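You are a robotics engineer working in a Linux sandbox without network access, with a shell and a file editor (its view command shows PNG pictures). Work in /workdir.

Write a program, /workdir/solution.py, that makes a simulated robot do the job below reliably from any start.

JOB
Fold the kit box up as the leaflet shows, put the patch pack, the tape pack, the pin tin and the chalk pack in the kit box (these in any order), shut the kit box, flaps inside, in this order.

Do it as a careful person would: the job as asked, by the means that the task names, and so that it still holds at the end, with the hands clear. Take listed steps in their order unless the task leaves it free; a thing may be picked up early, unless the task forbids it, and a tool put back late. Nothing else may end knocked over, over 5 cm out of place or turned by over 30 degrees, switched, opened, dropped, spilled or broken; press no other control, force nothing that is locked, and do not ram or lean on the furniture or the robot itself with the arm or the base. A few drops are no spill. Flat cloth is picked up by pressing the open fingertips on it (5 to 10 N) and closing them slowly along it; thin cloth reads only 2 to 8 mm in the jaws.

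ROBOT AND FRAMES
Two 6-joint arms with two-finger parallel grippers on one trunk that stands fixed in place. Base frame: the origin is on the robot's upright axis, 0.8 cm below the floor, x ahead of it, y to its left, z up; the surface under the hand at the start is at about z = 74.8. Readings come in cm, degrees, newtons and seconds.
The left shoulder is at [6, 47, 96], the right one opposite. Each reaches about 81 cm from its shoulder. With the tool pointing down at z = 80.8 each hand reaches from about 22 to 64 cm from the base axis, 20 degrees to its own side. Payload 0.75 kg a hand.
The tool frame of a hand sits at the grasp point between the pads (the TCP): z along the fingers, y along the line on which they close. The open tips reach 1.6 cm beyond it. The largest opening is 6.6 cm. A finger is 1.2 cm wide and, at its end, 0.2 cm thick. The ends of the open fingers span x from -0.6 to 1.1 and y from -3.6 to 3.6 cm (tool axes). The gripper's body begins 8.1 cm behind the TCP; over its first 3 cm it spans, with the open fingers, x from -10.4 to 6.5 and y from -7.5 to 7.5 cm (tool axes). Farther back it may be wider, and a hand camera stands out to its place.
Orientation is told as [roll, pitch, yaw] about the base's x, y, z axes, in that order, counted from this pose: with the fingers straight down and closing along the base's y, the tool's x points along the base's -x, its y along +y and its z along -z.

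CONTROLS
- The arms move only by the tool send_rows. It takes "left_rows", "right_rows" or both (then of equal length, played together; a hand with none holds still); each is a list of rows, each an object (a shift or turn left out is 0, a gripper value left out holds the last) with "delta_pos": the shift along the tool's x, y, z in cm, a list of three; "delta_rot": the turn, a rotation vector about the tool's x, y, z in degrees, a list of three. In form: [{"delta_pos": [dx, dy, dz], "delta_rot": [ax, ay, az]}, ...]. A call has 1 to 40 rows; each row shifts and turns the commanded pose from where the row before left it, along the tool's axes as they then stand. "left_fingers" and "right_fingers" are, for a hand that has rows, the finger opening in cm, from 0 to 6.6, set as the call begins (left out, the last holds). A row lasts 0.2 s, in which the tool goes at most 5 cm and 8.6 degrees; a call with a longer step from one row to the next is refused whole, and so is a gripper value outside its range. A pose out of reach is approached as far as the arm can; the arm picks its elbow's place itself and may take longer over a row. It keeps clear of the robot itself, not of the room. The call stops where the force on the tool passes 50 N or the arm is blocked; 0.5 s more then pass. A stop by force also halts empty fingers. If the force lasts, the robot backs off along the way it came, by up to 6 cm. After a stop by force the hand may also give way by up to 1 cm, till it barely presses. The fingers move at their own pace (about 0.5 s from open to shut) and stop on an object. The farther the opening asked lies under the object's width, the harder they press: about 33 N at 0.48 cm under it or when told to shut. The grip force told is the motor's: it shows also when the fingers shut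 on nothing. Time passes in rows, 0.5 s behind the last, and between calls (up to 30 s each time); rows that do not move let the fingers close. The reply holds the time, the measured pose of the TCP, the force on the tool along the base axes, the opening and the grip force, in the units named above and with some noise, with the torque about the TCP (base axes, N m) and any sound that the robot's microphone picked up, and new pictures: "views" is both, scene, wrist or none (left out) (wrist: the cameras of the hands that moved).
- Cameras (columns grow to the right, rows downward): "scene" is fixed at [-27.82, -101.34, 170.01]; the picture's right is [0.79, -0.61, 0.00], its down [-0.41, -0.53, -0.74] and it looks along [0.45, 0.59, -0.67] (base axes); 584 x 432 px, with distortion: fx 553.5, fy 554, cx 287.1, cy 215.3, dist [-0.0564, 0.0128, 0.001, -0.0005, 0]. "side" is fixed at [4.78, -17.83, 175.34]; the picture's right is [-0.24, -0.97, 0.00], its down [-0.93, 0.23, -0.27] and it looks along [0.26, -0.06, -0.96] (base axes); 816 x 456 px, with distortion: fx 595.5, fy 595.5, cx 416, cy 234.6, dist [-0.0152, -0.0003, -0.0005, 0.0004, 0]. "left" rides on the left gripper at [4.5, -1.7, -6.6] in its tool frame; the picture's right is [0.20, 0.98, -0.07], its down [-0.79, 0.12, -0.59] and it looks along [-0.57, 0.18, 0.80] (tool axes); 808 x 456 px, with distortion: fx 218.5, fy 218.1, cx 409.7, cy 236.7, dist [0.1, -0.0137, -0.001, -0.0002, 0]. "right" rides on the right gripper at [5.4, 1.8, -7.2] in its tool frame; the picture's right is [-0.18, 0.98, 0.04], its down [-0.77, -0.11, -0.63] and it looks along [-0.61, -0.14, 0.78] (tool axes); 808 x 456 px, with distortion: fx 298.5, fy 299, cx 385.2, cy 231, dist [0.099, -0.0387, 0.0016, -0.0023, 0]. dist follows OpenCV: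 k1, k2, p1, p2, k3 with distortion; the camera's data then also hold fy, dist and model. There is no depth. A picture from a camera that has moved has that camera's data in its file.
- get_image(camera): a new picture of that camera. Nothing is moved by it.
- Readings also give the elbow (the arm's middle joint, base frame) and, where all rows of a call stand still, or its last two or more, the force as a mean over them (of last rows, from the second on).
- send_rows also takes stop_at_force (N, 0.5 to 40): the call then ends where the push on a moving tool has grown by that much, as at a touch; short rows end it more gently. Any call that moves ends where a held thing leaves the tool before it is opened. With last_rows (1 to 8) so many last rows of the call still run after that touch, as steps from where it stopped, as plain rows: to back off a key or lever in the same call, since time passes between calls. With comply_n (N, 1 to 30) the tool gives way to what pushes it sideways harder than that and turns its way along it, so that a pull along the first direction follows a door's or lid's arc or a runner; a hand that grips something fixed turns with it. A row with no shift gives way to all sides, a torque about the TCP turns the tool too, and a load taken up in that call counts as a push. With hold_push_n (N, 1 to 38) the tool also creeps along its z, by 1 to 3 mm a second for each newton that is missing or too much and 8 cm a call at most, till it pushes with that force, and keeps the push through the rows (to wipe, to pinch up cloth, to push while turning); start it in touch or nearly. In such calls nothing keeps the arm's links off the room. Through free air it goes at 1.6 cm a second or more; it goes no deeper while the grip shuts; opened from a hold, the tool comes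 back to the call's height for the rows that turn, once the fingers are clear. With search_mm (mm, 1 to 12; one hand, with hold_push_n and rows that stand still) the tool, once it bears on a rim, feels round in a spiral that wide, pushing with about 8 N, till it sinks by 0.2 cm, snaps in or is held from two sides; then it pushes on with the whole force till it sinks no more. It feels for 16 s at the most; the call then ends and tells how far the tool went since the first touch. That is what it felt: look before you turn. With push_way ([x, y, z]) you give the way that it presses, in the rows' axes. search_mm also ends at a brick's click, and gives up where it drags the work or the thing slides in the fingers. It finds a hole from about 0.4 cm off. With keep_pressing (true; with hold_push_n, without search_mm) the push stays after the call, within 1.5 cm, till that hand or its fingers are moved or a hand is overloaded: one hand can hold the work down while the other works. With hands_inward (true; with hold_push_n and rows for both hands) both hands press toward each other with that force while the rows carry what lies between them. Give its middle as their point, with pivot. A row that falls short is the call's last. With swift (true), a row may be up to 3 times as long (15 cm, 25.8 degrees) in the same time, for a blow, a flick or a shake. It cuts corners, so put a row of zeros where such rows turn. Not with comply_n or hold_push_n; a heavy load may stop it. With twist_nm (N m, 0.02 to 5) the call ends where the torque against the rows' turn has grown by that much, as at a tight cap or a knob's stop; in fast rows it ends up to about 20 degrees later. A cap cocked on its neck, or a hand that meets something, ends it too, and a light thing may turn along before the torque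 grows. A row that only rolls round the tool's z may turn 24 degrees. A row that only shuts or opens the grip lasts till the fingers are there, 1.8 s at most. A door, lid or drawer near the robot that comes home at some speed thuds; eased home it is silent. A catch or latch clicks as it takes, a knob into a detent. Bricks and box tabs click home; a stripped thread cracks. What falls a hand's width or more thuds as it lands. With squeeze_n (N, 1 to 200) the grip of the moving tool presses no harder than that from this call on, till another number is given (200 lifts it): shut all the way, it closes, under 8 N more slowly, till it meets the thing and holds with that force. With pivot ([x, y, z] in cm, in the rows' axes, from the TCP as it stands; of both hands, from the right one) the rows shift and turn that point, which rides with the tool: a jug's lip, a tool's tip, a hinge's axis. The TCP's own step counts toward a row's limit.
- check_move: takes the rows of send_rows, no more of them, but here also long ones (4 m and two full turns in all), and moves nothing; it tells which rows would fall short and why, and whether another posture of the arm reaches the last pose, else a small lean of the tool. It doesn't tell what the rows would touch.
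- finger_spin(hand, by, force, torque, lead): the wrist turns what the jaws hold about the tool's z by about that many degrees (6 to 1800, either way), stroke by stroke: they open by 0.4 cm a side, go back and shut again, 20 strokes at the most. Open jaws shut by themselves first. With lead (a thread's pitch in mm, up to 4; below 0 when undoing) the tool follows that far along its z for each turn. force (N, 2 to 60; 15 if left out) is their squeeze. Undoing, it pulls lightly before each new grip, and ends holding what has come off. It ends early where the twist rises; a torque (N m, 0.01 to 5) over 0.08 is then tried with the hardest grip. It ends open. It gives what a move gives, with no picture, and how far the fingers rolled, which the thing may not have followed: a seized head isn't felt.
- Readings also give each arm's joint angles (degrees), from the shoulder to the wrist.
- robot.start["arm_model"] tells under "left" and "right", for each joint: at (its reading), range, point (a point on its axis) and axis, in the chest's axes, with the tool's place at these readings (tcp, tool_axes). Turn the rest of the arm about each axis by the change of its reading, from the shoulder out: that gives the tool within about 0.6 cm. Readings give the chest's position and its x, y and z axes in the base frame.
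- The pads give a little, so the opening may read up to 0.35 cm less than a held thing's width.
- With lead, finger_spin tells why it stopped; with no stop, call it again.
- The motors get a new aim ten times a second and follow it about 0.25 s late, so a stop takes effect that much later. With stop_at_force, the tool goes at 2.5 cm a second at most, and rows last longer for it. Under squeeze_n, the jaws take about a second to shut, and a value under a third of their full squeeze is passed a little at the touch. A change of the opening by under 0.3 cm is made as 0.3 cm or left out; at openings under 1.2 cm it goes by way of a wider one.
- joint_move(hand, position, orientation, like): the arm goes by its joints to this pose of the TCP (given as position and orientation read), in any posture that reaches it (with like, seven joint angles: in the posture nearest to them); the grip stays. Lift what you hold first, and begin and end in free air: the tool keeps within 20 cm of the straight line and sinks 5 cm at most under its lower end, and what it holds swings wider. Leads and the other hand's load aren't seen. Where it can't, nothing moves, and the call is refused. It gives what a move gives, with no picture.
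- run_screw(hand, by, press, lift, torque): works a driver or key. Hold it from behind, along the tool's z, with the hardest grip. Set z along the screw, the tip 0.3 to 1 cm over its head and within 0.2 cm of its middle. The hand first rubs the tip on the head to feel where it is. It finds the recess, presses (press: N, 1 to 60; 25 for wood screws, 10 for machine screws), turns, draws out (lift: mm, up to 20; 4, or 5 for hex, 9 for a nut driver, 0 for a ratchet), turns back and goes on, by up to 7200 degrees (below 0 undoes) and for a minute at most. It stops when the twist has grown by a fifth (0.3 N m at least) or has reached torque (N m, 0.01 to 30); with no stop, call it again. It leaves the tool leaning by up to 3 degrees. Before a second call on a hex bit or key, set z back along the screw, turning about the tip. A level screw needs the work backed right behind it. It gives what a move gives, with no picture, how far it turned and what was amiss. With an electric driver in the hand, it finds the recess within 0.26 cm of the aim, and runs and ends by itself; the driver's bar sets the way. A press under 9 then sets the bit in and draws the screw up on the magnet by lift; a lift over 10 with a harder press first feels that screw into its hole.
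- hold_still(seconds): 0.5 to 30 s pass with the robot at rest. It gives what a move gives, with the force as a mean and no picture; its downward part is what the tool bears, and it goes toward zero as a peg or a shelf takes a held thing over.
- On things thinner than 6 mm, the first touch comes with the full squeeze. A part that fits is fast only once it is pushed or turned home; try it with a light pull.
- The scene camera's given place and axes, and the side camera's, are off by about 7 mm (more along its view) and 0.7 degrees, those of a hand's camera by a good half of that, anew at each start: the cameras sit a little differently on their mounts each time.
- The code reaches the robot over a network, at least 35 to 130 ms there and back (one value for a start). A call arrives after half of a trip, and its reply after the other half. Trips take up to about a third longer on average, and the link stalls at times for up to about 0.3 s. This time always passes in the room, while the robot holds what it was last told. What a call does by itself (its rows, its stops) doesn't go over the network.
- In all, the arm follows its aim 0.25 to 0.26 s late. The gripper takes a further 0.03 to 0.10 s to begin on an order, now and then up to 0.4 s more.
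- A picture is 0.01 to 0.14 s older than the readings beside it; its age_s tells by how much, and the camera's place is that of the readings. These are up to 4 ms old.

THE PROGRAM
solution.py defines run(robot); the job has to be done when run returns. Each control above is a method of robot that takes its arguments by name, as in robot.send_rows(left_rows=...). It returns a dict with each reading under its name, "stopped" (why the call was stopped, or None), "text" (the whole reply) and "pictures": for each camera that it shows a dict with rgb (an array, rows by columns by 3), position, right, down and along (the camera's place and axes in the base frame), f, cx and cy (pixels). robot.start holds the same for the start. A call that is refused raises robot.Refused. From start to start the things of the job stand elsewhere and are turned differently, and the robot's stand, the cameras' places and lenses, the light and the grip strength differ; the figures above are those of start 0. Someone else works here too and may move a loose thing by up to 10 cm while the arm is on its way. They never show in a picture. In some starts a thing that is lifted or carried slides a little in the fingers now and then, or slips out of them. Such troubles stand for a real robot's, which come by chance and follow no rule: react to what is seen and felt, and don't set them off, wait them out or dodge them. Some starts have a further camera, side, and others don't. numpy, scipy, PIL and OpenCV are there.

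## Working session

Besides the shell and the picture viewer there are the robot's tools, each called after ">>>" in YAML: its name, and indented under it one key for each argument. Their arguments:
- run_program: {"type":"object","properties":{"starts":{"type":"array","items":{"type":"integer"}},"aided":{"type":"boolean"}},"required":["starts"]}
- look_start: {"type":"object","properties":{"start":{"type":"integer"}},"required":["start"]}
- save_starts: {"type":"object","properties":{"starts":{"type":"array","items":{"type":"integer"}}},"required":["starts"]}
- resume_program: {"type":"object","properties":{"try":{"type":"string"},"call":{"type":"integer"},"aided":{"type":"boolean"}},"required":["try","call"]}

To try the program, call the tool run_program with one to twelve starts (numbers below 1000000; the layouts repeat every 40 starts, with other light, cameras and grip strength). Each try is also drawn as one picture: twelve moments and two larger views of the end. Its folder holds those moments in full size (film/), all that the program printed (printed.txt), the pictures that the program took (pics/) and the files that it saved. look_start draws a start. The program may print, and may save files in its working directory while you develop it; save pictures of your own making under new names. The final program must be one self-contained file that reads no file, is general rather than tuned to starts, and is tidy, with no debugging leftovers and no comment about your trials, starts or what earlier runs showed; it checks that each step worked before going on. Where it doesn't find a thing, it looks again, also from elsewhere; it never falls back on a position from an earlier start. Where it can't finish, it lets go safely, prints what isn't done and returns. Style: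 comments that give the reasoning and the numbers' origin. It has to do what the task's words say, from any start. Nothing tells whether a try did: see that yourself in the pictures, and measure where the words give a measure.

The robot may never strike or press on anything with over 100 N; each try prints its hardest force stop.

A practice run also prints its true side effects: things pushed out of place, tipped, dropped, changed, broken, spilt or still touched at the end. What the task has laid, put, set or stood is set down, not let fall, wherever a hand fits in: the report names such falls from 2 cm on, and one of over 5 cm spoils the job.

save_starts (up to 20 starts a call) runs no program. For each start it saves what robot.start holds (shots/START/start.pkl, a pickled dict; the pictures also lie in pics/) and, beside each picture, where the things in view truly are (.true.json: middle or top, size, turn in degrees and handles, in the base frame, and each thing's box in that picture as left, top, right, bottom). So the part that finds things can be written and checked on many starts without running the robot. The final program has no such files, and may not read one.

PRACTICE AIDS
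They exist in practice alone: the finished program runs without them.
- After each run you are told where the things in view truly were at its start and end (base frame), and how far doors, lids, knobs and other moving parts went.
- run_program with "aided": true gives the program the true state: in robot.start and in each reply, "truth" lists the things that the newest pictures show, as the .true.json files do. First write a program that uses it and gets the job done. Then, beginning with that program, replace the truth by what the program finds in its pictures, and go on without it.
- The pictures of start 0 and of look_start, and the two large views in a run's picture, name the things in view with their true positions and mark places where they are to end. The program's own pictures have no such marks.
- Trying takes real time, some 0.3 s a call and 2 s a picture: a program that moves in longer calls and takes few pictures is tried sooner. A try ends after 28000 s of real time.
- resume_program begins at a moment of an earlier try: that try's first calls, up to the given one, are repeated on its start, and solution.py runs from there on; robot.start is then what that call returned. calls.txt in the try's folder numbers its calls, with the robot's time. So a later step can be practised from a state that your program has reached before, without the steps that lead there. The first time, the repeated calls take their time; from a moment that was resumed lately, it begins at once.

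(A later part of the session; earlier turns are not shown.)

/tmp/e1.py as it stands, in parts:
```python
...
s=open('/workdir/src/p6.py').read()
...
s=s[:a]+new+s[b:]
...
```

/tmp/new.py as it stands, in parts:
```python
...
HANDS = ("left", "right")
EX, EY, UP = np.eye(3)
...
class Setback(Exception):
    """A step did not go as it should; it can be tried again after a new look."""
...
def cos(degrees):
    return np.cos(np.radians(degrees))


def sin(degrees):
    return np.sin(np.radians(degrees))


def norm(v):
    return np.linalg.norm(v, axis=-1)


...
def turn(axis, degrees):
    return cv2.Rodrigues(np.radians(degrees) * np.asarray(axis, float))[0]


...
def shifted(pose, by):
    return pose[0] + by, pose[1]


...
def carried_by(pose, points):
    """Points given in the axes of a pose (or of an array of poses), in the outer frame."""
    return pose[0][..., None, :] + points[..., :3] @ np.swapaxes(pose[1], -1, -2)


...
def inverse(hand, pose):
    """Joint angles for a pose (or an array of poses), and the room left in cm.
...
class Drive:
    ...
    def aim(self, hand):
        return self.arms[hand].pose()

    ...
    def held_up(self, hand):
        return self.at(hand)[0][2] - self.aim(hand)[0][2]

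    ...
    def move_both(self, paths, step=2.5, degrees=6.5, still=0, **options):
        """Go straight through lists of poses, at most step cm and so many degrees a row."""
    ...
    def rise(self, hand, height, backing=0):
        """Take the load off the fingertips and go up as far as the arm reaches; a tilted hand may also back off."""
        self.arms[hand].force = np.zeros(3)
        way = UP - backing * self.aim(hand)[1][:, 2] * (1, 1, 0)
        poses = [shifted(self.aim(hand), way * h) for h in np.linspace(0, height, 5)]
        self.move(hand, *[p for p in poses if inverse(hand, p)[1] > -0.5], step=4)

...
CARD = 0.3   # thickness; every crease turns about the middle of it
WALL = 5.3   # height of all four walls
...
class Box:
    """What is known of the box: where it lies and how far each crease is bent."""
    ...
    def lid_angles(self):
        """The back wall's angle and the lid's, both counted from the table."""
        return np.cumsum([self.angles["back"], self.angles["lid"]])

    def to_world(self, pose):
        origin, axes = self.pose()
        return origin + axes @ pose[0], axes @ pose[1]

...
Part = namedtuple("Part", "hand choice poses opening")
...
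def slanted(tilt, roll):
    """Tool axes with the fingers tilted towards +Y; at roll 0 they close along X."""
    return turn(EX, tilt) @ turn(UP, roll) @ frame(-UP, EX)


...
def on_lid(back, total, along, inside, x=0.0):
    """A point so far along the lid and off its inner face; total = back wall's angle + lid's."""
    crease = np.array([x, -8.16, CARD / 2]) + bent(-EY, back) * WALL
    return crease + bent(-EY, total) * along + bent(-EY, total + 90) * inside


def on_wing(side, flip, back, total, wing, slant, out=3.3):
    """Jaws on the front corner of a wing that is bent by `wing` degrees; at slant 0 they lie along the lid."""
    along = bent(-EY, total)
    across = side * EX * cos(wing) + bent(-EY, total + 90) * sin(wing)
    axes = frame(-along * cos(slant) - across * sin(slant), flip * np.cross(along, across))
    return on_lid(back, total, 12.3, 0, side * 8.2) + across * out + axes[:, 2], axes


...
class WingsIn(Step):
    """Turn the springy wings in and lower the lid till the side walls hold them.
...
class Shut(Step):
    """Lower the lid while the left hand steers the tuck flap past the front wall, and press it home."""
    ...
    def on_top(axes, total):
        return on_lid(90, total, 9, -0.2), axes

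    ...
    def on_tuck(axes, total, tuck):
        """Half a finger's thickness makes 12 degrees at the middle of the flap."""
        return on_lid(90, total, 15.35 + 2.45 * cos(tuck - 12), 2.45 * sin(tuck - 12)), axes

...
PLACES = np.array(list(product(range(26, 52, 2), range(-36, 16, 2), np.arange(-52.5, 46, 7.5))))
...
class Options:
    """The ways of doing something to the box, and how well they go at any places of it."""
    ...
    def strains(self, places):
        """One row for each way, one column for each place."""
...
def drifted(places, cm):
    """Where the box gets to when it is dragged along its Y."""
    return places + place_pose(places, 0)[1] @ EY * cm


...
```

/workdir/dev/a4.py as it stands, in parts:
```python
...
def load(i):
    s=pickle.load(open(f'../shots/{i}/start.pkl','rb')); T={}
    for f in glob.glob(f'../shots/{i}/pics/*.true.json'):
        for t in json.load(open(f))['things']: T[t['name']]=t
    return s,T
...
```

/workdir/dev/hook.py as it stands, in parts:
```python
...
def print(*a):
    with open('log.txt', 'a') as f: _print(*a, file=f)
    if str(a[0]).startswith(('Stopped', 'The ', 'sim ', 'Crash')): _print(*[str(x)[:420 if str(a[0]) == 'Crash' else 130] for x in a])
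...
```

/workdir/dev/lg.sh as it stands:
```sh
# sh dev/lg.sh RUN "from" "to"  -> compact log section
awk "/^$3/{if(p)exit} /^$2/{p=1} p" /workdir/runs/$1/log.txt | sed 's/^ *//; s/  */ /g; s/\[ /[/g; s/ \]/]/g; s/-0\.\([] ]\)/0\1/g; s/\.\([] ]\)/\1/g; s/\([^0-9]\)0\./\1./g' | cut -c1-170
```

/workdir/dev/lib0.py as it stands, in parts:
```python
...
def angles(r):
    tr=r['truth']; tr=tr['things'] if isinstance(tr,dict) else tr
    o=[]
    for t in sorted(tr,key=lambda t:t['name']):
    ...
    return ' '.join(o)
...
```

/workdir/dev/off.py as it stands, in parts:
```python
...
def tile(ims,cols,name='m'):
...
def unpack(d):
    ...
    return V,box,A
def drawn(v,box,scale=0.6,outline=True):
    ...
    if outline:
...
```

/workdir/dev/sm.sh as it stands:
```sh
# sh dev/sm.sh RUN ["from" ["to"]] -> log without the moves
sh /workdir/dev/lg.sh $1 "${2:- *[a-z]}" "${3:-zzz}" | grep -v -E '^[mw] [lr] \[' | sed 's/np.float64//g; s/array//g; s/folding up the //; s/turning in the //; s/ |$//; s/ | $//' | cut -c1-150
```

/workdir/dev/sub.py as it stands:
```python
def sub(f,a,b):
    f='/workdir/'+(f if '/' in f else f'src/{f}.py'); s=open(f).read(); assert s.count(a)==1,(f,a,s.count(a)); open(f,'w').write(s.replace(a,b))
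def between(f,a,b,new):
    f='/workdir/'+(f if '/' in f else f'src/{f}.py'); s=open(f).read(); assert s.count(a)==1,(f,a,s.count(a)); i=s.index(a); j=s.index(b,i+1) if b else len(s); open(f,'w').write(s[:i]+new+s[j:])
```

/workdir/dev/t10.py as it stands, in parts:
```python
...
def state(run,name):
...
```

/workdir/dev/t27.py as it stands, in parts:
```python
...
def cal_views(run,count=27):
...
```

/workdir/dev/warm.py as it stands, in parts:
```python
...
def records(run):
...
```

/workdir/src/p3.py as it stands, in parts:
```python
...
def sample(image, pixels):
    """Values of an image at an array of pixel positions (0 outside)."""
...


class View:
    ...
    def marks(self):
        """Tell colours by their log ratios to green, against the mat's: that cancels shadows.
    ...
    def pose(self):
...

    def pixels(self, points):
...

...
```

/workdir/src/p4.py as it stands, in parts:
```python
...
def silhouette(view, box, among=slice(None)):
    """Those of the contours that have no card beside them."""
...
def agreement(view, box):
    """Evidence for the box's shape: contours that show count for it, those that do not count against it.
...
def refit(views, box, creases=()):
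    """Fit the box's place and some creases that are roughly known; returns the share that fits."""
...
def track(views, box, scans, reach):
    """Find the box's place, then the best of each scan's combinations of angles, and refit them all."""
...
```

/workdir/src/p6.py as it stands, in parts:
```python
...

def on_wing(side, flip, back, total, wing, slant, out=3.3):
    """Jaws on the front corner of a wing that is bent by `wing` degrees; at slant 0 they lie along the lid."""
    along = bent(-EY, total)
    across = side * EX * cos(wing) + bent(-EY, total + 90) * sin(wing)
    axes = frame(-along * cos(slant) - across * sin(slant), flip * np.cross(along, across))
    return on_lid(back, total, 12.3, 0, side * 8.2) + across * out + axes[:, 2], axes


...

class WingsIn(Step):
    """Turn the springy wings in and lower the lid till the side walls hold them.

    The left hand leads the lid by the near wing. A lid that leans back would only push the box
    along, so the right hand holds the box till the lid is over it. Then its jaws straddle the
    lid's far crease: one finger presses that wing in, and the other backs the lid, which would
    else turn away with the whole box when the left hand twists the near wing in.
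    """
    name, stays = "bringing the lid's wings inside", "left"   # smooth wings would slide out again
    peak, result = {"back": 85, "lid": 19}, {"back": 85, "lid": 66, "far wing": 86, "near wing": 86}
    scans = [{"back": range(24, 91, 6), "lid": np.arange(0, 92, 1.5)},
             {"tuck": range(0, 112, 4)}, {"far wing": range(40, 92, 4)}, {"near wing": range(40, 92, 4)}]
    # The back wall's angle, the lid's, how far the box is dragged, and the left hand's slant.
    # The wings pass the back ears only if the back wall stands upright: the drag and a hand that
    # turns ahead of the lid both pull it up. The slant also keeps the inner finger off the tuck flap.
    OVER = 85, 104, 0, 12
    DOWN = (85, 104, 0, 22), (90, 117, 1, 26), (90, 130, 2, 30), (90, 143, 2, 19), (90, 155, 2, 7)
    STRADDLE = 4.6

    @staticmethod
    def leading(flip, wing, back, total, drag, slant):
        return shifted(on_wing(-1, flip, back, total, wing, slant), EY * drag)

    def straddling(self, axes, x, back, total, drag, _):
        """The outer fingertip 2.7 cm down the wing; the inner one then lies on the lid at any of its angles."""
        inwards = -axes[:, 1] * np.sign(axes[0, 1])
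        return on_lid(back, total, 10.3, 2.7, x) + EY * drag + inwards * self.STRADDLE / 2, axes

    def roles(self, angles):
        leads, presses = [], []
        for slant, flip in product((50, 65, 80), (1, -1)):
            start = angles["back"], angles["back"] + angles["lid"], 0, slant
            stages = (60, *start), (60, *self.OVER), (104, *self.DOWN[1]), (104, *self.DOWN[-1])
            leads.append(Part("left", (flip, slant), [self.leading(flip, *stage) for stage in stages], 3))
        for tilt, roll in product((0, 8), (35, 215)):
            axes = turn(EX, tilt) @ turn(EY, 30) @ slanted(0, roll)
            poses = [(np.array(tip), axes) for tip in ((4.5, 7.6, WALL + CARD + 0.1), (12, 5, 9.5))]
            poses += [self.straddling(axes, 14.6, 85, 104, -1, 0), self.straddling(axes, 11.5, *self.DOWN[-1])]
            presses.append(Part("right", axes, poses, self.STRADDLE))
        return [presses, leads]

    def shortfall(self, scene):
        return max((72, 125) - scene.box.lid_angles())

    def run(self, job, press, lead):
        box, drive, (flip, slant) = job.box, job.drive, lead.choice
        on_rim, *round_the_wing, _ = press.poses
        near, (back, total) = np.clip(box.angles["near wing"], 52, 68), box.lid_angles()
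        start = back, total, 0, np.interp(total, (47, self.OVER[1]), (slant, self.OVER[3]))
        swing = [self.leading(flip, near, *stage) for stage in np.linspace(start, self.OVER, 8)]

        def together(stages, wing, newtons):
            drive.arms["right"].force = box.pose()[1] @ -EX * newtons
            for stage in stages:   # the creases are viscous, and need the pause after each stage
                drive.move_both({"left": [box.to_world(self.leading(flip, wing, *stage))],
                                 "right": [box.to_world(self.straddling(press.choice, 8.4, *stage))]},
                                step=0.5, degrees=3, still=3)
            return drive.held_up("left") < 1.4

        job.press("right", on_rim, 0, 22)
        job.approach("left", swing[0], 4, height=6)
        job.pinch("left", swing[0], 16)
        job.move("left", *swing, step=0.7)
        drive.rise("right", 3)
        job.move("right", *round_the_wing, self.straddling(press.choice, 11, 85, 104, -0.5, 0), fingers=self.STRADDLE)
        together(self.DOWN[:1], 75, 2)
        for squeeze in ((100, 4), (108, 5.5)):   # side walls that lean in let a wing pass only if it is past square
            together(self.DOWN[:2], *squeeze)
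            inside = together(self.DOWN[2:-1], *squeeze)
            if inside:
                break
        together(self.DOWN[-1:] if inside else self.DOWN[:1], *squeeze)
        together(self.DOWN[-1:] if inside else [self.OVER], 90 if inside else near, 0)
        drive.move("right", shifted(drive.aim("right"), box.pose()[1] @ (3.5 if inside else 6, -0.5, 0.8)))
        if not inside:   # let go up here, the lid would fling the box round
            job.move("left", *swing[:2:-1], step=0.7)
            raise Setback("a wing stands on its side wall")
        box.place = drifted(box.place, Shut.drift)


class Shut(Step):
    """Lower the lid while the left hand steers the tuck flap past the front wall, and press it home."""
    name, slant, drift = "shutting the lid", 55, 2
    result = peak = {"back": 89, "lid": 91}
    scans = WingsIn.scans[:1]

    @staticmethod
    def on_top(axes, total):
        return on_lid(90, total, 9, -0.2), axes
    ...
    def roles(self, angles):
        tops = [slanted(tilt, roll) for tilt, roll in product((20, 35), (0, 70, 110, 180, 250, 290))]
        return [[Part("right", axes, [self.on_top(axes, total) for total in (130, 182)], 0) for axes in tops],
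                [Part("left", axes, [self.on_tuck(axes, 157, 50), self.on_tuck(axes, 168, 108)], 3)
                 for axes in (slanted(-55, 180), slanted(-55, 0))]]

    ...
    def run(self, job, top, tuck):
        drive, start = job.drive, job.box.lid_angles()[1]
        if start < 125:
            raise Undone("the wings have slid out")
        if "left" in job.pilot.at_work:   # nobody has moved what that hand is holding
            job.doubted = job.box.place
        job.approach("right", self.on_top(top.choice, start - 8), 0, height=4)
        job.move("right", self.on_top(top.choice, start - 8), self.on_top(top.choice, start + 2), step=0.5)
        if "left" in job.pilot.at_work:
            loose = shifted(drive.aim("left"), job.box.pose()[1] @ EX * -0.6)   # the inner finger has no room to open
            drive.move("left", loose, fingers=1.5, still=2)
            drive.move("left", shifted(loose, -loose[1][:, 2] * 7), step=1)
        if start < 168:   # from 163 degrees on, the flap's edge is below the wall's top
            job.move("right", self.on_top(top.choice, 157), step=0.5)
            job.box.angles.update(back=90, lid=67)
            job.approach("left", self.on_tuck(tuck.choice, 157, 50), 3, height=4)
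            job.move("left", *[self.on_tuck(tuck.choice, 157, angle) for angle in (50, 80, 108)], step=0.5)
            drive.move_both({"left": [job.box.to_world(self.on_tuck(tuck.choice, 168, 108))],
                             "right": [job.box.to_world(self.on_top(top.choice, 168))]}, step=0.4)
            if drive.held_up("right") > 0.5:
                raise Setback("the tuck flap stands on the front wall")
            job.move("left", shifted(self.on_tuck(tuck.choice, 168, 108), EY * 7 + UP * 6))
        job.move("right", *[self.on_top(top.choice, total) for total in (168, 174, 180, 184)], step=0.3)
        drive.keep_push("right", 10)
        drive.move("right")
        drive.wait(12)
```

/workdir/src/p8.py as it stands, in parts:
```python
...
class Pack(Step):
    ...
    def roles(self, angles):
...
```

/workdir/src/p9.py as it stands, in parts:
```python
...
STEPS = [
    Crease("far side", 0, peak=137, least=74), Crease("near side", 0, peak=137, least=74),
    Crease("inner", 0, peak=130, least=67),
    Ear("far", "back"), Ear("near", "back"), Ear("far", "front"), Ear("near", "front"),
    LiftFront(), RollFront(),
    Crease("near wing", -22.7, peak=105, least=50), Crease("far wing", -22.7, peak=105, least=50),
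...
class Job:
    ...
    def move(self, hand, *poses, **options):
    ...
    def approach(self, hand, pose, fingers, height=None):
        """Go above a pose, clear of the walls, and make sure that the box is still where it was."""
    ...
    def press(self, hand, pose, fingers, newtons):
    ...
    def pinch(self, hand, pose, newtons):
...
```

```bash
cd /workdir; cat > /tmp/f.py <<'EOF'
__name__='x'; exec(open('/workdir/dev/t27.py').read())
V,arms,D=cal_views('095_start203')
ims=[]
for h in HANDS:
    own=[v for v in V if v.arm.hand==h]; v=own[0]
    im=np.max([w.rgb for w in own],axis=0); im=np.uint8(255*(im/255.)**0.5)
    for y in (3.3,-3.3):
        x,z=np.meshgrid(np.arange(-4,4,0.02),np.arange(1,-8,-0.02))
        P=np.dstack([x,np.full_like(x,y),z]); L=(P-arms[h].mount[0])@arms[h].mount[1]
        o=sample(im,v.centre+v.focal*L[...,:2]/np.maximum(L[...,2:],0.1)).copy()
        o[::50]=(255,0,0); o[:,::50]=(255,0,0); o[:,200]=(255,255,0); o[50]=(255,255,0); ims.append(o)
tile(ims,4)
EOF
python3 /tmp/f.py
```

```text
(no output)
```

View /workdir/pics/m.png

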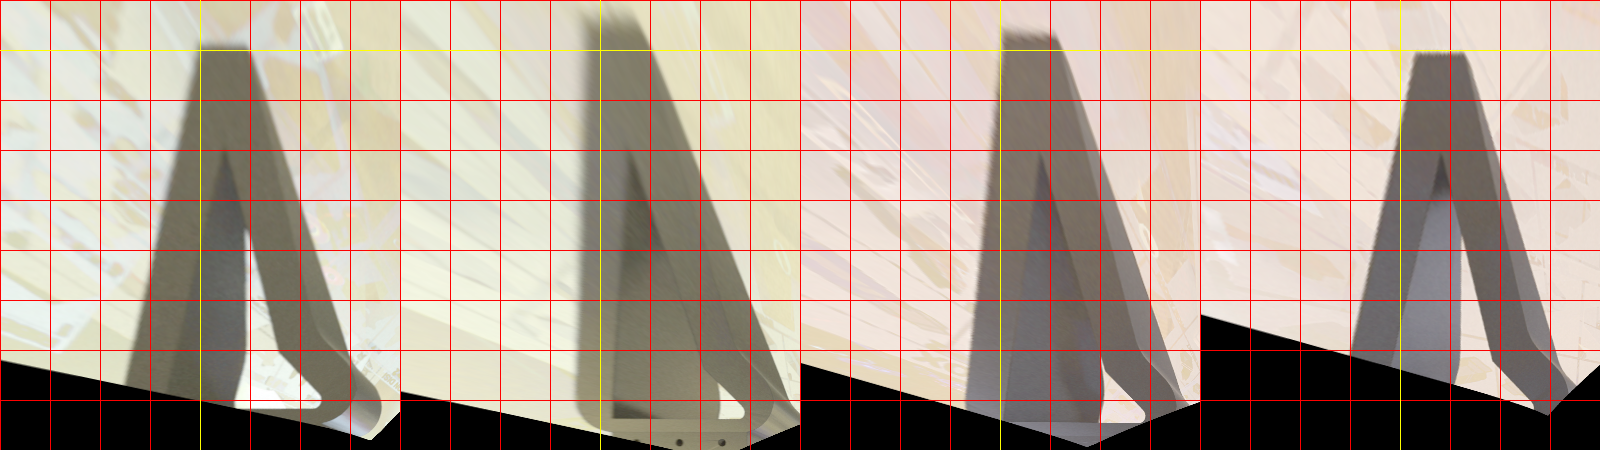

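```bash
cd /workdir; python3 - <<'EOF'
exec(open('/workdir/dev/sub.py').read())
sub('p6','def on_wing(side, flip, back, total, wing, slant, out=3.3):','def on_wing(side, flip, back, total, wing, slant, out=3.3, at=12.3):')
sub('p6','on_lid(back, total, 12.3, 0, side * 8.2)','on_lid(back, total, at, 0, side * 8.2)')
EOF
cat > /tmp/g.py <<'EOF'
__name__='x'; exec(open('/workdir/dev/t10.py').read())
def clear(flip,T,w,s,out,at,tuck=103):
    p,a=on_wing(-1,flip,90,T,w,s,out,at)
    u=np.linspace(0,4.5,30); P=np.array([on_lid(90,T,15.35+k*cos(tuck)-0.15,k*sin(tuck),-7.6+1.1*k/4.5) for k in u])
    L=(P-p)@a; d=-L[:,2]
    return np.max([-0.3-0.18*d-L[:,0],L[:,0]-0.65-0.3*d,np.abs(L[:,1])-0.35-0.33*d],axis=0).min()
print('camera down for flip',[f for f in (1,-1) if on_wing(-1,f,90,130,90,30)[1][2,0]<0])
for flip in (1,-1):
  print('flip',flip)
  for at,out in ((12.3,3.3),(11,3.8),(10,3.8),(9,3.8),(10,4.1)):
    print(at,out,*['s%d: %s'%(s,[round(float(clear(flip,130,w,s,out,at)),1) for w in (80,88,98)]) for s in (12,20,26,32,40)])
S,W=state('095_start203','bringing'); st=STEPS[-2]; A=S.box.angles
O=Options(S.room,st.roles(A),A,st.peak); M=O.strains(PLACES)
for w,m in zip(O.ways,M): print(w[0].choice[:,0].round(1),w[1].choice,m.min().round(1),PLACES[m.argmin()])
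EOF
python3 /tmp/g.py
```

```text
camera down for flip [-1]
flip 1
12.3 3.3 s12: [0.2, -0.1, -0.5] s20: [0.4, 0.0, -0.4] s26: [0.5, 0.1, -0.4] s32: [0.6, 0.2, -0.4] s40: [0.7, 0.3, -0.4]
11 3.8 s12: [0.1, -0.3, -0.8] s20: [0.3, -0.1, -0.7] s26: [0.4, -0.0, -0.7] s32: [0.6, 0.1, -0.6] s40: [0.8, 0.2, -0.4]
10 3.8 s12: [-0.2, -0.6, -1.1] s20: [0.1, -0.4, -1.0] s26: [0.3, -0.2, -1.0] s32: [0.4, -0.1, -0.6] s40: [0.6, 0.3, 0.0]
9 3.8 s12: [-0.5, -0.8, -1.4] s20: [-0.1, -0.6, -1.3] s26: [0.1, -0.5, -0.9] s32: [0.3, -0.0, -0.3] s40: [1.0, 0.7, 0.4]
10 4.1 s12: [-0.1, -0.5, -1.1] s20: [0.2, -0.3, -1.0] s26: [0.4, -0.2, -0.7] s32: [0.5, -0.0, -0.3] s40: [0.9, 0.6, 0.3]
flip -1
12.3 3.3 s12: [0.4, 0.1, -0.4] s20: [0.6, 0.2, -0.4] s26: [0.7, 0.2, -0.4] s32: [0.7, 0.3, -0.4] s40: [0.8, 0.4, -0.4]
11 3.8 s12: [0.3, -0.1, -0.7] s20: [0.5, 0.0, -0.7] s26: [0.6, 0.1, -0.4] s32: [0.8, 0.2, -0.0] s40: [0.9, 0.7, 0.4]
10 3.8 s12: [0.1, -0.3, -1.0] s20: [0.3, -0.2, -0.5] s26: [0.5, 0.2, -0.1] s32: [0.9, 0.6, 0.4] s40: [1.4, 1.2, 0.9]
9 3.8 s12: [-0.1, -0.6, -1.1] s20: [0.2, -0.1, -0.4] s26: [0.7, 0.4, 0.2] s32: [1.3, 1.0, 0.7] s40: [1.9, 1.7, 1.5]
10 4.1 s12: [0.2, -0.3, -0.8] s20: [0.5, 0.0, -0.2] s26: [0.8, 0.5, 0.2] s32: [1.2, 0.9, 0.6] s40: [1.7, 1.4, 1.2]
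[-0.5  0.8  0.3] (1, 50) 8.1 [ 36.  -8. -45.]
[-0.5  0.8  0.3] (-1, 50) 8.0 [ 36.  -8. -45.]
[-0.5  0.8  0.3] (1, 65) 5.2 [ 36.  -10.  -37.5]
[-0.5  0.8  0.3] (-1, 65) 5.1 [ 36.  -10.  -37.5]
[-0.5  0.8  0.3] (1, 80) 4.9 [ 36.  -12.  -37.5]
[-0.5  0.8  0.3] (-1, 80) 4.8 [ 36.  -12.  -37.5]
[ 0.5 -0.8 -0.3] (1, 50) 8.1 [ 36.  -8. -45.]
[ 0.5 -0.8 -0.3] (-1, 50) 8.0 [ 36.  -8. -45.]
[ 0.5 -0.8 -0.3] (1, 65) 5.2 [ 36.  -10.  -37.5]
[ 0.5 -0.8 -0.3] (-1, 65) 5.1 [ 36.  -10.  -37.5]
[ 0.5 -0.8 -0.3] (1, 80) 4.9 [ 36.  -12.  -37.5]
[ 0.5 -0.8 -0.3] (-1, 80) 4.8 [ 36.  -12.  -37.5]
[-0.5  0.8  0.4] (1, 50) 4.7 [ 36.   -6.  -37.5]
[-0.5  0.8  0.4] (-1, 50) 4.6 [ 36.   -6.  -37.5]
[-0.5  0.8  0.4] (1, 65) 2.3 [ 38.  -10.  -37.5]
[-0.5  0.8  0.4] (-1, 65) 2.2 [ 38.  -10.  -37.5]
[-0.5  0.8  0.4] (1, 80) 1.5 [ 36. -12. -30.]
[-0.5  0.8  0.4] (-1, 80) 1.4 [ 36. -12. -30.]
[ 0.5 -0.8 -0.4] (1, 50) 4.7 [ 36.   -6.  -37.5]
[ 0.5 -0.8 -0.4] (-1, 50) 4.6 [ 36.   -6.  -37.5]
[ 0.5 -0.8 -0.4] (1, 65) 2.3 [ 38.  -10.  -37.5]
[ 0.5 -0.8 -0.4] (-1, 65) 2.2 [ 38.  -10.  -37.5]
[ 0.5 -0.8 -0.4] (1, 80) 1.5 [ 36. -12. -30.]
[ 0.5 -0.8 -0.4] (-1, 80) 1.4 [ 36. -12. -30.]
```

```bash
cd /workdir; sh dev/sm.sh 095_start213 | grep -v -E "look(6|13|20)" | cut -c1-125 | awk 'NR<22 || /^[a-z]/ && !/^find/ {print}' | head -90; echo; sh dev/sm.sh 095_start212 | head -22
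```

```text
calibrate .95
find () {} True
calibrate .90
find () {} True
find () {} True
far side
setting the pin tin aside
find ('pin tin',) {'within': 12} True ('pi', ([22.5, 18.2]), 0, 4.9, 4.6, 'd', ([-.1, 0]))
moving the box to [38.0, 8.0, 30.0]
[286] look .94 [37.8 8.3 29.5] d[-.2 .3 -.5]
the panel's edge slipped off the finger
[338] look .97 [37.5 8.2 28.4] d[-.3 -.1 -1.1] fs=9(11)
[407] look .96 [36.1 7.6 28.5] d[-1.4 -.6 .2] fs=30(31)
[460] look .93 [36.1 7.4 28.7] d[0 -.2 .1] fs=50(50)
[518] look .65 [35.2 6.7 29.5] d[-.9 -.7 .8] fs=79(79)
near side
moving the box to [40.0, 10.0, 37.5]
[551] look .73 [40.2 9.6 38] d[.2 -.4 .5]
the move was stopped in row 1 (left hand): the held thing left the tool; the commanded pose is now the measured one
[599] look .79 [41.7 10.4 37.8] d[1.4 .8 -.2] ns=0(0)
setting the tape pack aside
moving the box to [40.0, 10.0, 37.5]
inner
far back ear
moving the box to [42.0, -6.0, 15.0]
near back ear
moving the box to [42.0, .0, 15.0]
far front ear
near front ear
lifting the front wall
locking the front wall
near wing
moving the box to [50.0, 10.0, -52.5]
far wing
the panel's edge slipped off the finger
the panel's edge slipped off the finger
moving the box to [48.0, 6.0, -15.0]
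the box seems to have been moved
moving the box to [48.0, 6.0, -15.0]
tuck
moving the box to [38.0, 4.0, 15.0]
raising the back wall and the lid
packing the tape pack
the box seems to have been moved
packing the pin tin
packing the patch pack
packing the chalk pack
bringing the lid's wings inside
moving the box to [36.0, .0, -45.0]
shutting the lid
a pose is out of the left hand's reach
bringing the lid's wings inside
moving the box to [36.0, .0, -45.0]
the left hand shut on nothing
moving the box to [36.0, .0, -45.0]
the move was stopped in row 8 (left hand): the held thing left the tool; the commanded pose is now the measured one
moving the box to [36.0, .0, -45.0]
the move was stopped in row 7 (left hand): the held thing left the tool; the commanded pose is now the measured one
moving the box to [36.0, .0, -45.0]
the box seems to have been moved
moving the box to [36.0, .0, -45.0]
the move was stopped in row 6 (left hand): the held thing left the tool; the commanded pose is now the measured one
moving the box to [36.0, .0, -45.0]
the box seems to have been moved
moving the box to [36.0, .0, -45.0]
shutting the lid
sim 3928 real 5562

calibrate .78
find () {} True
calibrate .89
find () {} True
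find () {} True
far side
setting the tape pack aside
find ('tape pack',) {'within': 12} True ('ta', ([45.2, -1.2]), 88, 7.3, 3.7, 'd', ([.1, 0]))
[321] look .95 [28 -21.2 -15.5] d[-.3 .1 -.4] fs=29(27)
[369] look .53 [30.1 -21.8 -15.3] d[2 -.6 .2] fs=88(47)
near side
moving the box to [38.0, -32.0, -15.0]
[399] look .45 [35.1 -30.6 -15.9] d[-2.9 1.4 -.9]
[417] look .51 [35.1 -30.7 -16] d[-2.9 1.3 -1]
[417] look6 .51 [35.1 -30.7 -16] d[-2.9 1.3 -1]
[417] look13 .51 [35.1 -30.7 -16] d[-2.9 1.3 -1]
[437] right hand out of reach, approached as far as the arm can: row 1 (row 1: the arm would meet the robot's body; short by .3 cm and .0 degrees) ('l
a move fell short
[450] look .70 [35.2 -30.7 -15.5] d[.1 0 .5] ns=2(0)
moving the box to [38.0, -32.0, -15.0]
the right hand shut on nothing
[476] look .74 [35.3 -30.7 -15.9] d[.1 0 -.4] ns=1(0)
```

View /workdir/runs/095_start213/pics/000_scene.png

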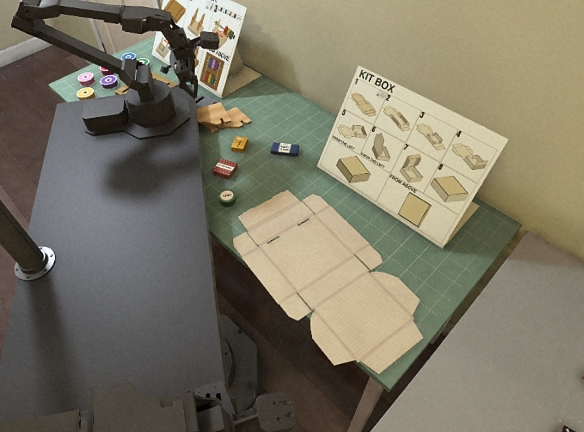

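```bash
cd /workdir; cat > dev/t29.py <<'EOF'
# draw a logged look with the true angles, print the scan's scores: python3 dev/t29.py RUN t [crease]
exec(open('/workdir/dev/off.py').read())
d=min([d for k,d in records(sys.argv[1]) if k=='look'],key=lambda d:abs(d['t']-float(sys.argv[2])))
V,box,A=unpack(d); st=[s for s in STEPS if s.name==d['step']][0]
print(track(V,box,st.scans if d['creases'] else (),2.5),box.place); ims=[drawn(v,box,0.7) for v in V]
for c in sys.argv[3:]:
    for v in V:
        r=[]
        for a in range(0,112,8): box.angles[c]=a; r.append('%d:%.0f'%(a,agreement(v,box)))
        print(*r)
box.angles.update(A); print(refit(V,box),box.place); tile(ims+[drawn(v,box,0.7) for v in V],len(V))
EOF
python3 dev/t29.py 095_start212 369 "far side"; sh dev/lg.sh 095_start213 "bringing" "zz" | cut -c1-150 | sed -n '8,42p'
```

```text
0.532608695652174 [ 30.08 -21.8  -15.32]
0:-8 8:-7 16:-7 24:-7 32:-8 40:-8 48:-8 56:-8 64:-8 72:-9 80:-8 88:4 96:-6 104:-6
0:-25 8:-25 16:-25 24:-24 32:-24 40:-22 48:-22 56:-22 64:-13 72:-9 80:-0 88:-4 96:1 104:-1
0.20754716981132076 [ 30.01 -21.8  -15.89]
[2650] look .44 [35.9 -.5 -45.2] d[-.1 -.5 -.2] |
[2669] look .50 [35.8 -.6 -44.4] d[-.2 -.6 .6] |
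[2669] look6 .50 [35.8 -.6 -44.4] d[-.2 -.6 .6] |
[2669] look13 .50 [35.8 -.6 -44.4] d[-.2 -.6 .6] |
m r [4.5 7.6 6.3] e[0 0 -.1] F[0 2 2] w.00/0 t-19.0 
m r [4.4 7.6 5.7] e[-.1 0 0] F[0 1 2] w.00/0 t-18.9 
m r [4.4 7.5 5.4] e[-.1 -.1 -.3] F[1 3 17] w.00/0 t-19.1 
m r [4.4 7.6 5.4] e[-.1 0 -.3] F[2 2 17] w.00/0 t-19.1 
m r [4.4 7.6 5.4] e[-.1 0 -.3] F[0 0 20] w.00/0 t-19.0 
m l [-9.4 -17.5 19.9] e[-.2 -.1 -.2] F[-4 3 -1] w3.90/0 t13.0 
m l [-9.2 -17.5 14] e[-.1 -.1 0] F[-3 2 -1] w3.90/0 t12.8 
m l [-8.9 -17.5 14.1] e[.2 -.1 0] F[-2 2 2] w.21/26 t13.2 nw=67
m l [-9.5 -3.5 15.8] e[-.2 -.4 .1] F[-1 -2 2] w.21/16 t-5.2 li=12
m r [4.5 7.6 8.6] e[0 0 -.1] F[0 1 -2] w.00/0 t-19.3 
m r [9.3 -5.5 15.4] e[0 0 -.1] F[1 6 -1] w4.62/0 t-18.9 ba=84 li=14
m l [-9.1 -3 15.7] e[-.1 .2 -.1] F[-2 0 2] w.21/17 t-4.0 r [7.3 -5 15.6] e[.5 -.1 .1] F[4 -3 -1] w4.65/0 t-19.2 ba=87 li=17 fw=81 nw=78
m l [-7.5 -1.3 15.6] e[.2 1.8 -.2] F[-7 5 2] w.33/17 t.9 r [6.7 -5.1 15.7] e[-.1 -.2 .2] F[4 -8 0] w4.65/2 t-19.2 fw=117 nw=81
m l [-7.7 1.7 13.8] e[0 1.1 -.6] F[-6 4 0] w.39/16 t3.3 r [6.2 -1.8 14.1] e[-.6 -.3 0] F[2 -10 2] w4.65/3 t-19.4 li=26 fw=120
m l [-7.9 3.8 11.9] e[-.2 .5 -.5] F[-7 1 0] w.39/17 t5.1 r [5.8 .9 12.6] e[-.9 -.2 .3] F[1 -8 3] w4.65/2 t-19.3 li=41 nw=85
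m l [-7.7 5.3 10] e[0 .6 0] F[-4 2 3] w.39/16 t5.9 r [5.8 2.4 11.2] e[-.9 .2 .9] F[2 -7 9] w4.71/4 t-19.2 li=49 fw=124
m l [-7.8 5.7 7.3] e[-.1 .3 -.1] F[0 1 2] w.42/17 t6.6 r [5.8 3.1 9.1] e[-1 .2 1] F[2 -5 8] w4.89/9 t-20.1 li=66 tu=111
m l [-8.1 5.5 7.2] e[.1 0 -.2] F[7 1 -6] w.27/15 t.1 r [5.8 3.2 9.1] e[-1 .3 1] F[-2 -6 7] w4.80/5 t-19.6 
m r [10.4 2.4 8.9] e[.1 0 0] F[1 4 1] w4.47/0 t-19.0 tu=114 fw=87
m r [10.4 .4 10.8] e[.1 0 -.1] F[1 4 -3] w4.47/0 t-19.2 
m r [8.5 -1.8 23] e[0 0 0] F[1 6 1] w6.57/0 t-9.8 
m r [-8.4 -4.4 22.8] e[-.2 0 -.1] F[3 -6 -2] w6.57/0 t10.6 
[2745] look .74 [37.1 .9 -48.8] d[-.1 0 -4.3] ba=85(85?) li=66(66) tu=100(114) fw=86(87) nw=83(87) |
shutting the lid
m r [-.1 -1 14.8] e[-.1 0 -.1] F[-1 6 -1] w.00/25 t-.3 
m r [-.1 -.1 9.8] e[-.1 .1 .3] F[2 -6 5] w.00/25 t.0 
m l [-9 3.1 7.1] e[-.1 .3 -.2] F[6 1 -4] w1.47/0 t-.1 tu=117
m l [-9.6 9.4 9.2] e[-.1 -.1 -.3] F[-4 -3 1] w1.47/0 t-.3 tu=103
m r [-.2 .1 9.2] e[-.2 0 .1] F[2 -5 2] w.00/24 t.2 
m l [0 8.3 14.8] e[0 -.1 0] F[-8 -3 1] w2.97/0 t-.3 
m l [0 7.2 9.1] e[0 .5 0] F[10 5 -3] w2.97/0 t.2 
```

View /workdir/pics/m.png

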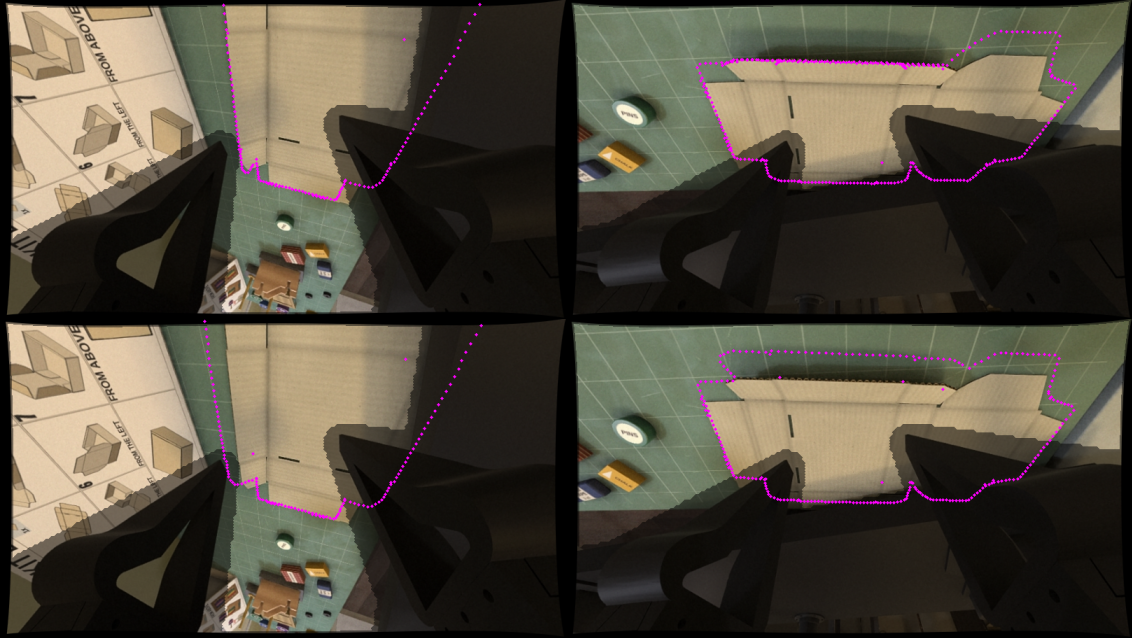

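```bash
cd /workdir; ls -la runs/09[35]*/log.pkl | wc -l; cat > dev/t30.py <<'EOF'
# tracker over logged looks: share, mat inside the outline, worst angle error
exec(open('/workdir/dev/off.py').read())
def bare(views,box,w):
    m=c=0
    for v in views:
        _,p,o=silhouette(v,box); px=v.pixels(carried_by(box.pose(),p-w*o)); k=sample(v.clear,px)
        m+=(sample(np.uint8(v.marks['mat']),px)*k).sum(); c+=k.sum()
    return m/max(c,60)
run=sys.argv[1]
for k,d in records(run):
    if k!='look' or d['step']=='end' or d['t']<float(os.environ.get('T0',0)): continue
    V,box,A=unpack(d); st=[s for s in STEPS if s.name==d['step']][0]; p0,a0=box.place.copy(),dict(box.angles); out=[]
    for reach in (2.5,6):
        box.place,box.angles=p0.copy(),dict(a0); s=track(V,box,st.scans if d['creases'] else (),reach)
        e=max([abs(box.angles[n]-A[n]) for n in d['creases'][:2] if n in A]+[0])
        out.append('%.2f %.2f %.2f %d %.1f'%(s,bare(V,box,0.5),bare(V,box,0.9),e,norm((box.place-p0)[:2])))
    print(run[:3],run[-3:],int(d['t']),d['step'][-14:].replace(' ','_'),*out,flush=True)
EOF
(for r in 212 201 215 213 204 218; do echo 095_start$r; done | OMP_NUM_THREADS=1 xargs -P 2 -n 1 python3 dev/t30.py; for r in 201 202 203 204; do echo 093_start$r; done | T0=2100 OMP_NUM_THREADS=1 xargs -P 2 -n 1 python3 dev/t30.py) > /tmp/t30.txt 2>&1 &
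cat > /tmp/h.py <<'EOF'
__name__='x'; exec(open('/workdir/dev/t10.py').read())
st=STEPS[-1]; b=Box(74)
for place in ((35.5,-9.7,-44.5),(37.1,.9,-48.8),(37,-10,-30)):
    b.place=np.array(place); print(place)
    for sw,tilt,roll in product((0,20,35),(-55,),(180,0)):
        ax=turn(UP,sw)@slanted(tilt,roll); P=[st.on_tuck(ax,157,50),st.on_tuck(ax,168,108)]; P+=[shifted(P[1],EY*7+UP*6)]
        print('  ',sw,tilt,roll,[(np.degrees(q).round().astype(int).tolist(),round(float(r),1)) for q,r in [inverse('left',b.to_world(p)) for p in P]])
import pickle
for j in pickle.load(open(glob.glob('/workdir/shots/*/start.pkl')[0],'rb'))['arm_model']['left']['joints']: print(j['range'],end=' ')
EOF
python3 /tmp/h.py
```

```text
20
(35.5, -9.7, -44.5)
   0 -55 180 [([-39, 78, 11, -55, 95, -88], -2.4), ([-40, 82, 11, -55, 92, -85], -3.5), ([-33, 76, 11, -55, 101, -86], -2.1)]
   0 -55 0 [([-39, 78, 11, -55, 95, 92], -2.4), ([-40, 82, 11, -55, 92, 95], -3.5), ([-33, 76, 11, -55, 101, 94], -2.1)]
   20 -55 180 [([-39, 53, 61, -61, 65, -77], 3.8), ([-40, 58, 61, -63, 62, -73], 2.6), ([-33, 54, 57, -59, 72, -78], 3.6)]
   20 -55 0 [([-39, 53, 61, -61, 65, 103], 3.8), ([-40, 58, 61, -63, 62, 107], 2.6), ([-33, 54, 57, -59, 72, 102], 3.6)]
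   35 -55 180 [([-41, 45, 78, -70, 48, -76], 5.8), ([-42, 50, 77, -75, 45, -70], 4.5), ([-35, 44, 75, -66, 54, -77], 5.9)]
   35 -55 0 [([-41, 45, 78, -70, 48, 104], 5.8), ([-42, 50, 77, -75, 45, 110], 4.5), ([-35, 44, 75, -66, 54, 103], 5.9)]
(37.1, 0.9, -48.8)
   0 -55 180 [([-30, 62, 42, -51, 97, -67], 1.4), ([-31, 66, 44, -51, 92, -63], 0.6), ([-25, 75, 14, -53, 110, -77], -1.8)]
   0 -55 0 [([-30, 62, 42, -51, 97, 113], 1.4), ([-31, 66, 44, -51, 92, 117], 0.6), ([-25, 75, 14, -53, 110, 103], -1.8)]
   20 -55 180 [([-29, 47, 72, -59, 74, -65], 5.1), ([-30, 52, 73, -61, 70, -61], 4.0), ([-23, 51, 62, -55, 81, -68], 4.3)]
   20 -55 0 [([-29, 47, 72, -59, 74, 115], 5.1), ([-30, 52, 73, -61, 70, 119], 4.0), ([-23, 51, 62, -55, 81, 112], 4.3)]
   35 -55 180 [([-29, 40, 87, -68, 59, -64], 7.1), ([-31, 45, 88, -72, 56, -58], 5.8), ([-23, 42, 80, -63, 66, -67], 6.5)]
   35 -55 0 [([-29, 40, 87, -68, 59, 116], 7.1), ([-31, 45, 88, -72, 56, 122], 5.8), ([-23, 42, 80, -63, 66, 113], 6.5)]
(37, -10, -30)
   0 -55 180 [([-38, 55, 57, -59, 71, -76], 3.2), ([-39, 60, 55, -60, 68, -73], 1.9), ([-32, 53, 59, -57, 76, -73], 3.9)]
   0 -55 0 [([-38, 55, 57, -59, 71, 104], 3.2), ([-39, 60, 55, -60, 68, 107], 1.9), ([-32, 53, 59, -57, 76, 107], 3.9)]
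   20 -55 180 [([-40, 44, 80, -70, 49, -74], 6.1), ([-42, 49, 79, -75, 46, -68], 4.7), ([-34, 41, 82, -68, 54, -72], 6.8)]
   20 -55 0 [([-40, 44, 80, -70, 49, 106], 6.1), ([-42, 49, 79, -75, 46, 112], 4.7), ([-34, 41, 82, -68, 54, 108], 6.8)]
   35 -55 180 [([-44, 38, 91, -84, 33, -71], 5.2), ([-45, 44, 90, -92, 32, -62], 4.4), ([-37, 35, 94, -80, 38, -70], 6.6)]
   35 -55 0 [([-44, 38, 91, -84, 33, 109], 5.2), ([-45, 44, 90, -92, 32, 118], 4.4), ([-37, 35, 94, -80, 38, 110], 6.6)]Traceback (most recent call last):
  File "/tmp/h.py", line 9, in <module>
    for j in pickle.load(open(glob.glob('/workdir/shots/*/start.pkl')[0],'rb'))['arm_model']['left']['joints']: print(j['range'],end=' ')
             ~~~~~~~~~~~~~~~~~~~~~~~~~~~~~~~~~~~~~~~~~~~~~~~~~~~~~~~~~~~~~~~~~~~~~~~~~~~~~~~~~~~~~~~^^^^^^^^^^
KeyError: 'joints'
```

```bash
cd /workdir; cat > /tmp/e5.py <<'EOF'
exec(open('/workdir/dev/sub.py').read())
between('p6','class WingsIn(Step):','class Shut(Step):','''class WingsIn(Step):
    """Turn the springy wings in and lower the lid till the side walls hold them.

    The left hand leads the lid by the near wing. A lid that leans back would only push the box
    along, so the right hand holds the box till the lid is over it. Then its jaws straddle the
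    lid's far crease: one finger presses that wing in, and the other backs the lid, which would
    else turn away with the whole box when the left hand twists the near wing in.
    """
    name, stays = "bringing the lid's wings inside", "left"   # smooth wings would slide out again
    peak, result = {"back": 85, "lid": 19}, {"back": 88, "lid": 54, "far wing": 86, "near wing": 86}
    scans = [{"back": range(24, 91, 6), "lid": np.arange(0, 92, 1.5)},
             {"tuck": range(0, 112, 4)}, {"far wing": range(40, 92, 4)}, {"near wing": range(40, 92, 4)}]
    # The back wall's angle, the lid's, how far the box is dragged, and the left hand's slant.
    # The wings pass the back ears only if the drag keeps the back wall upright, and they meet the
    # side walls at 129 degrees. Under 25 degrees of slant, the inner finger jams on the tuck flap.
    OVER = 85, 104, 0, 15
    DOWN = np.array([(85, 104, 0, 40), (90, 117, 1, 42), (90, 130, 1.5, 36), (90, 143, 2, 26)])
    STRADDLE = 5.2

    @staticmethod
    def leading(wing, back, total, drag, slant):
        """With its camera down, the hand turns the fingers' straighter edge to the tuck flap."""
        return shifted(on_wing(-1, -1, back, total, wing, slant, out=3.7, at=9.5), EY * drag)

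    def straddling(self, axes, x, back, total, drag, _):
        """The outer fingertip 2.7 cm down the wing; the inner one is then just off the lid at any of its angles."""
        inwards = -axes[:, 1] * np.sign(axes[0, 1])
        return on_lid(back, total, 10.3, 2.7, x) + EY * drag + inwards * self.STRADDLE / 2, axes

    def roles(self, angles):
        leads, presses = [], []
        for slant in (65, 80):
            start = angles["back"], angles["back"] + angles["lid"], 0, slant
            stages = (60, *start), (60, *self.OVER), (104, *self.DOWN[1]), (104, *self.DOWN[-1])
            leads.append(Part("left", slant, [self.leading(*stage) for stage in stages], 3))
        for tilt, roll in product((0, 8, 14), (35, 215)):
            axes = turn(EX, tilt) @ turn(EY, 30) @ slanted(0, roll)
            poses = [(np.array(tip), axes) for tip in ((4.5, 7.6, WALL + CARD + 0.1), (13.2, 3.5, 10))]
            poses += [self.straddling(axes, 15.4, 85, 104, -1, 0), self.straddling(axes, 11.5, *self.DOWN[-1])]
            presses.append(Part("right", axes, poses, self.STRADDLE))
        return [presses, leads]

    def shortfall(self, scene):
        return max((72, 125) - scene.box.lid_angles())

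    def run(self, job, press, lead):
        box, drive = job.box, job.drive
        on_rim, *round_the_wing, _ = press.poses
        near, (back, total) = np.clip(box.angles["near wing"], 52, 68), box.lid_angles()
        start = back, total, 0, np.interp(total, (47, self.OVER[1]), (lead.choice, self.OVER[3]))
        swing = [self.leading(near, *stage) for stage in np.linspace(start, self.OVER, 8)]

        def together(stages, wing, newtons):
            drive.arms["right"].force = box.pose()[1] @ -EX * newtons
            for stage in stages:   # the creases are viscous, and need the pause after each stage
                drive.move_both({"left": [box.to_world(self.leading(wing, *stage))],
                                 "right": [box.to_world(self.straddling(press.choice, 8.4, *stage))]},
                                step=0.5, degrees=3, still=3)

        job.press("right", on_rim, 0, 22)
        job.approach("left", shifted(swing[0], -swing[0][1][:, 2] * 4.5), 4, height=3)
        job.pinch("left", swing[0], 18)
        job.move("left", *swing, step=0.7)
        drive.rise("right", 3)
        job.move("right", *round_the_wing, self.straddling(press.choice, 11, 85, 104, -0.5, 0), fingers=self.STRADDLE)
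        together(self.DOWN[:1], 72, 2)
        for squeeze in ((99, 4), (107, 5.5)):   # side walls that lean in let a wing pass only if it is past square
            together(self.DOWN, *squeeze)
            inside = drive.held_up("left") + drive.held_up("right") < 2.2
            box.place = drifted(box.place, Shut.drift)
            together([self.DOWN[-1 if inside else 0] * (1, 1, 0, 1)], 90, 0)
            if inside:
                drive.move("right", shifted(drive.aim("right"), box.pose()[1] @ (3.5, -0.5, 0.8)))
                return
        together([self.OVER], near, 0)
        job.move("right", round_the_wing[-1])
        job.move("left", *swing[:4:-1], step=0.7)   # let go up there, the lid would fling the box round
        raise Setback("a wing stands on its side wall")


''')
sub('p6','''                [Part("left", axes, [self.on_tuck(axes, 157, 50), self.on_tuck(axes, 168, 108)], 3)
                 for axes in (slanted(-55, 180), slanted(-55, 0))]]''','''                [Part("left", axes, [self.on_tuck(axes, 157, 50), self.on_tuck(axes, 168, 108)], 0) for axes in tucks]]''')
sub('p6','''        return [[Part("right", axes, [self.on_top(''','''        tucks = [turn(UP, swing) @ slanted(-55, roll) for swing, roll in product((0, 20, 35), (180, 0))]
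        return [[Part("right", axes, [self.on_top(''')
sub('p6','self.on_tuck(tuck.choice, 157, 50), 3, height=4)','self.on_tuck(tuck.choice, 157, 50), 0, height=4)')
sub('p6','self.on_top(top.choice, start + 2), step=0.5)','self.on_top(top.choice, start + 3), step=0.5)')
sub('p6','EY * 7 + UP * 6))','EY * 5 + UP * 5))')
EOF
python3 /tmp/e5.py; python3 dev/t10.py '095*' bringing; cat > /tmp/g.py <<'EOF'
__name__='x'; exec(open('/workdir/dev/t10.py').read())
S,W=state('095_start203','bringing'); st=STEPS[-2]; A=S.box.angles
O=Options(S.room,st.roles(A),A,st.peak); M=O.strains(PLACES); k,i=np.unravel_index(M.argmin(),M.shape); print(O.own,O.handicaps,k,PLACES[i]); S.box.place=PLACES[i]
for p in O.ways[k]:
    for pose in p.poses: q,r=inverse(p.hand,S.box.to_world(pose)); print(p.hand,pose[0],np.degrees(q).round(),r.round(1))
EOF
python3 /tmp/g.py
```

```text
136 bring 2.4@[36, -8, -30] n30 
156 bring 3.5@[36, -8, -30] n24 
201 bring 6.6@[36, -8, -30] n12 
202 bring 5.8@[36, -8, -30] n14 
203 bring 4.6@[36, -8, -30] n21 
204 bring 3.2@[38, -10, -30] n14 
212 bring 2.5@[36, -8, -30] n29 
213 bring 11.3@[38, -2, -45] n7 
215 bring 2.1@[36, -8, -30] n30 
218 bring 7.0@[36, -8, -30] n18 
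[[np.float64(0.0), np.float64(0.01), np.float64(0.02), np.float64(0.03), np.float64(0.04), np.float64(0.05)], [np.float64(0.0), np.float64(0.01)]] [np.float64(0.0), np.float64(0.0), np.float64(0.0), np.float64(0.0), np.float64(0.0), np.float64(0.0), np.float64(0.0), np.float64(0.0), np.float64(0.0), np.float64(0.0), np.float64(0.0), np.float64(0.0)] 8 [ 36.  -8. -30.]
right [4.5 7.6 5.7] [ 37.  56.  55.  35.  73. 107.] 3.1
right [13.2  3.5 10. ] [ 27.  53.  51.  33.  83. 103.] 3.0
right [13.56 -6.21 15.44] [21. 32. 79. 32. 80. 93.] 8.9
right [ 9.66  1.99 10.16] [ 30.  45.  66.  34.  76. 101.] 5.6
left [ -9.6  -16.65  11.93] [-82.  48.  57.  15.  46.  12.] 4.2
left [-9.92 -3.67 12.99] [-63.  33.  81. -25.  47.  40.] 8.7
left [-7.47 -0.56 11.92] [-45.  50.  75. -75.  74. 129.] 4.5
left [-7.41  2.61  8.1 ] [-40.  57.  79. -85.  79. 146.] 2.9
```

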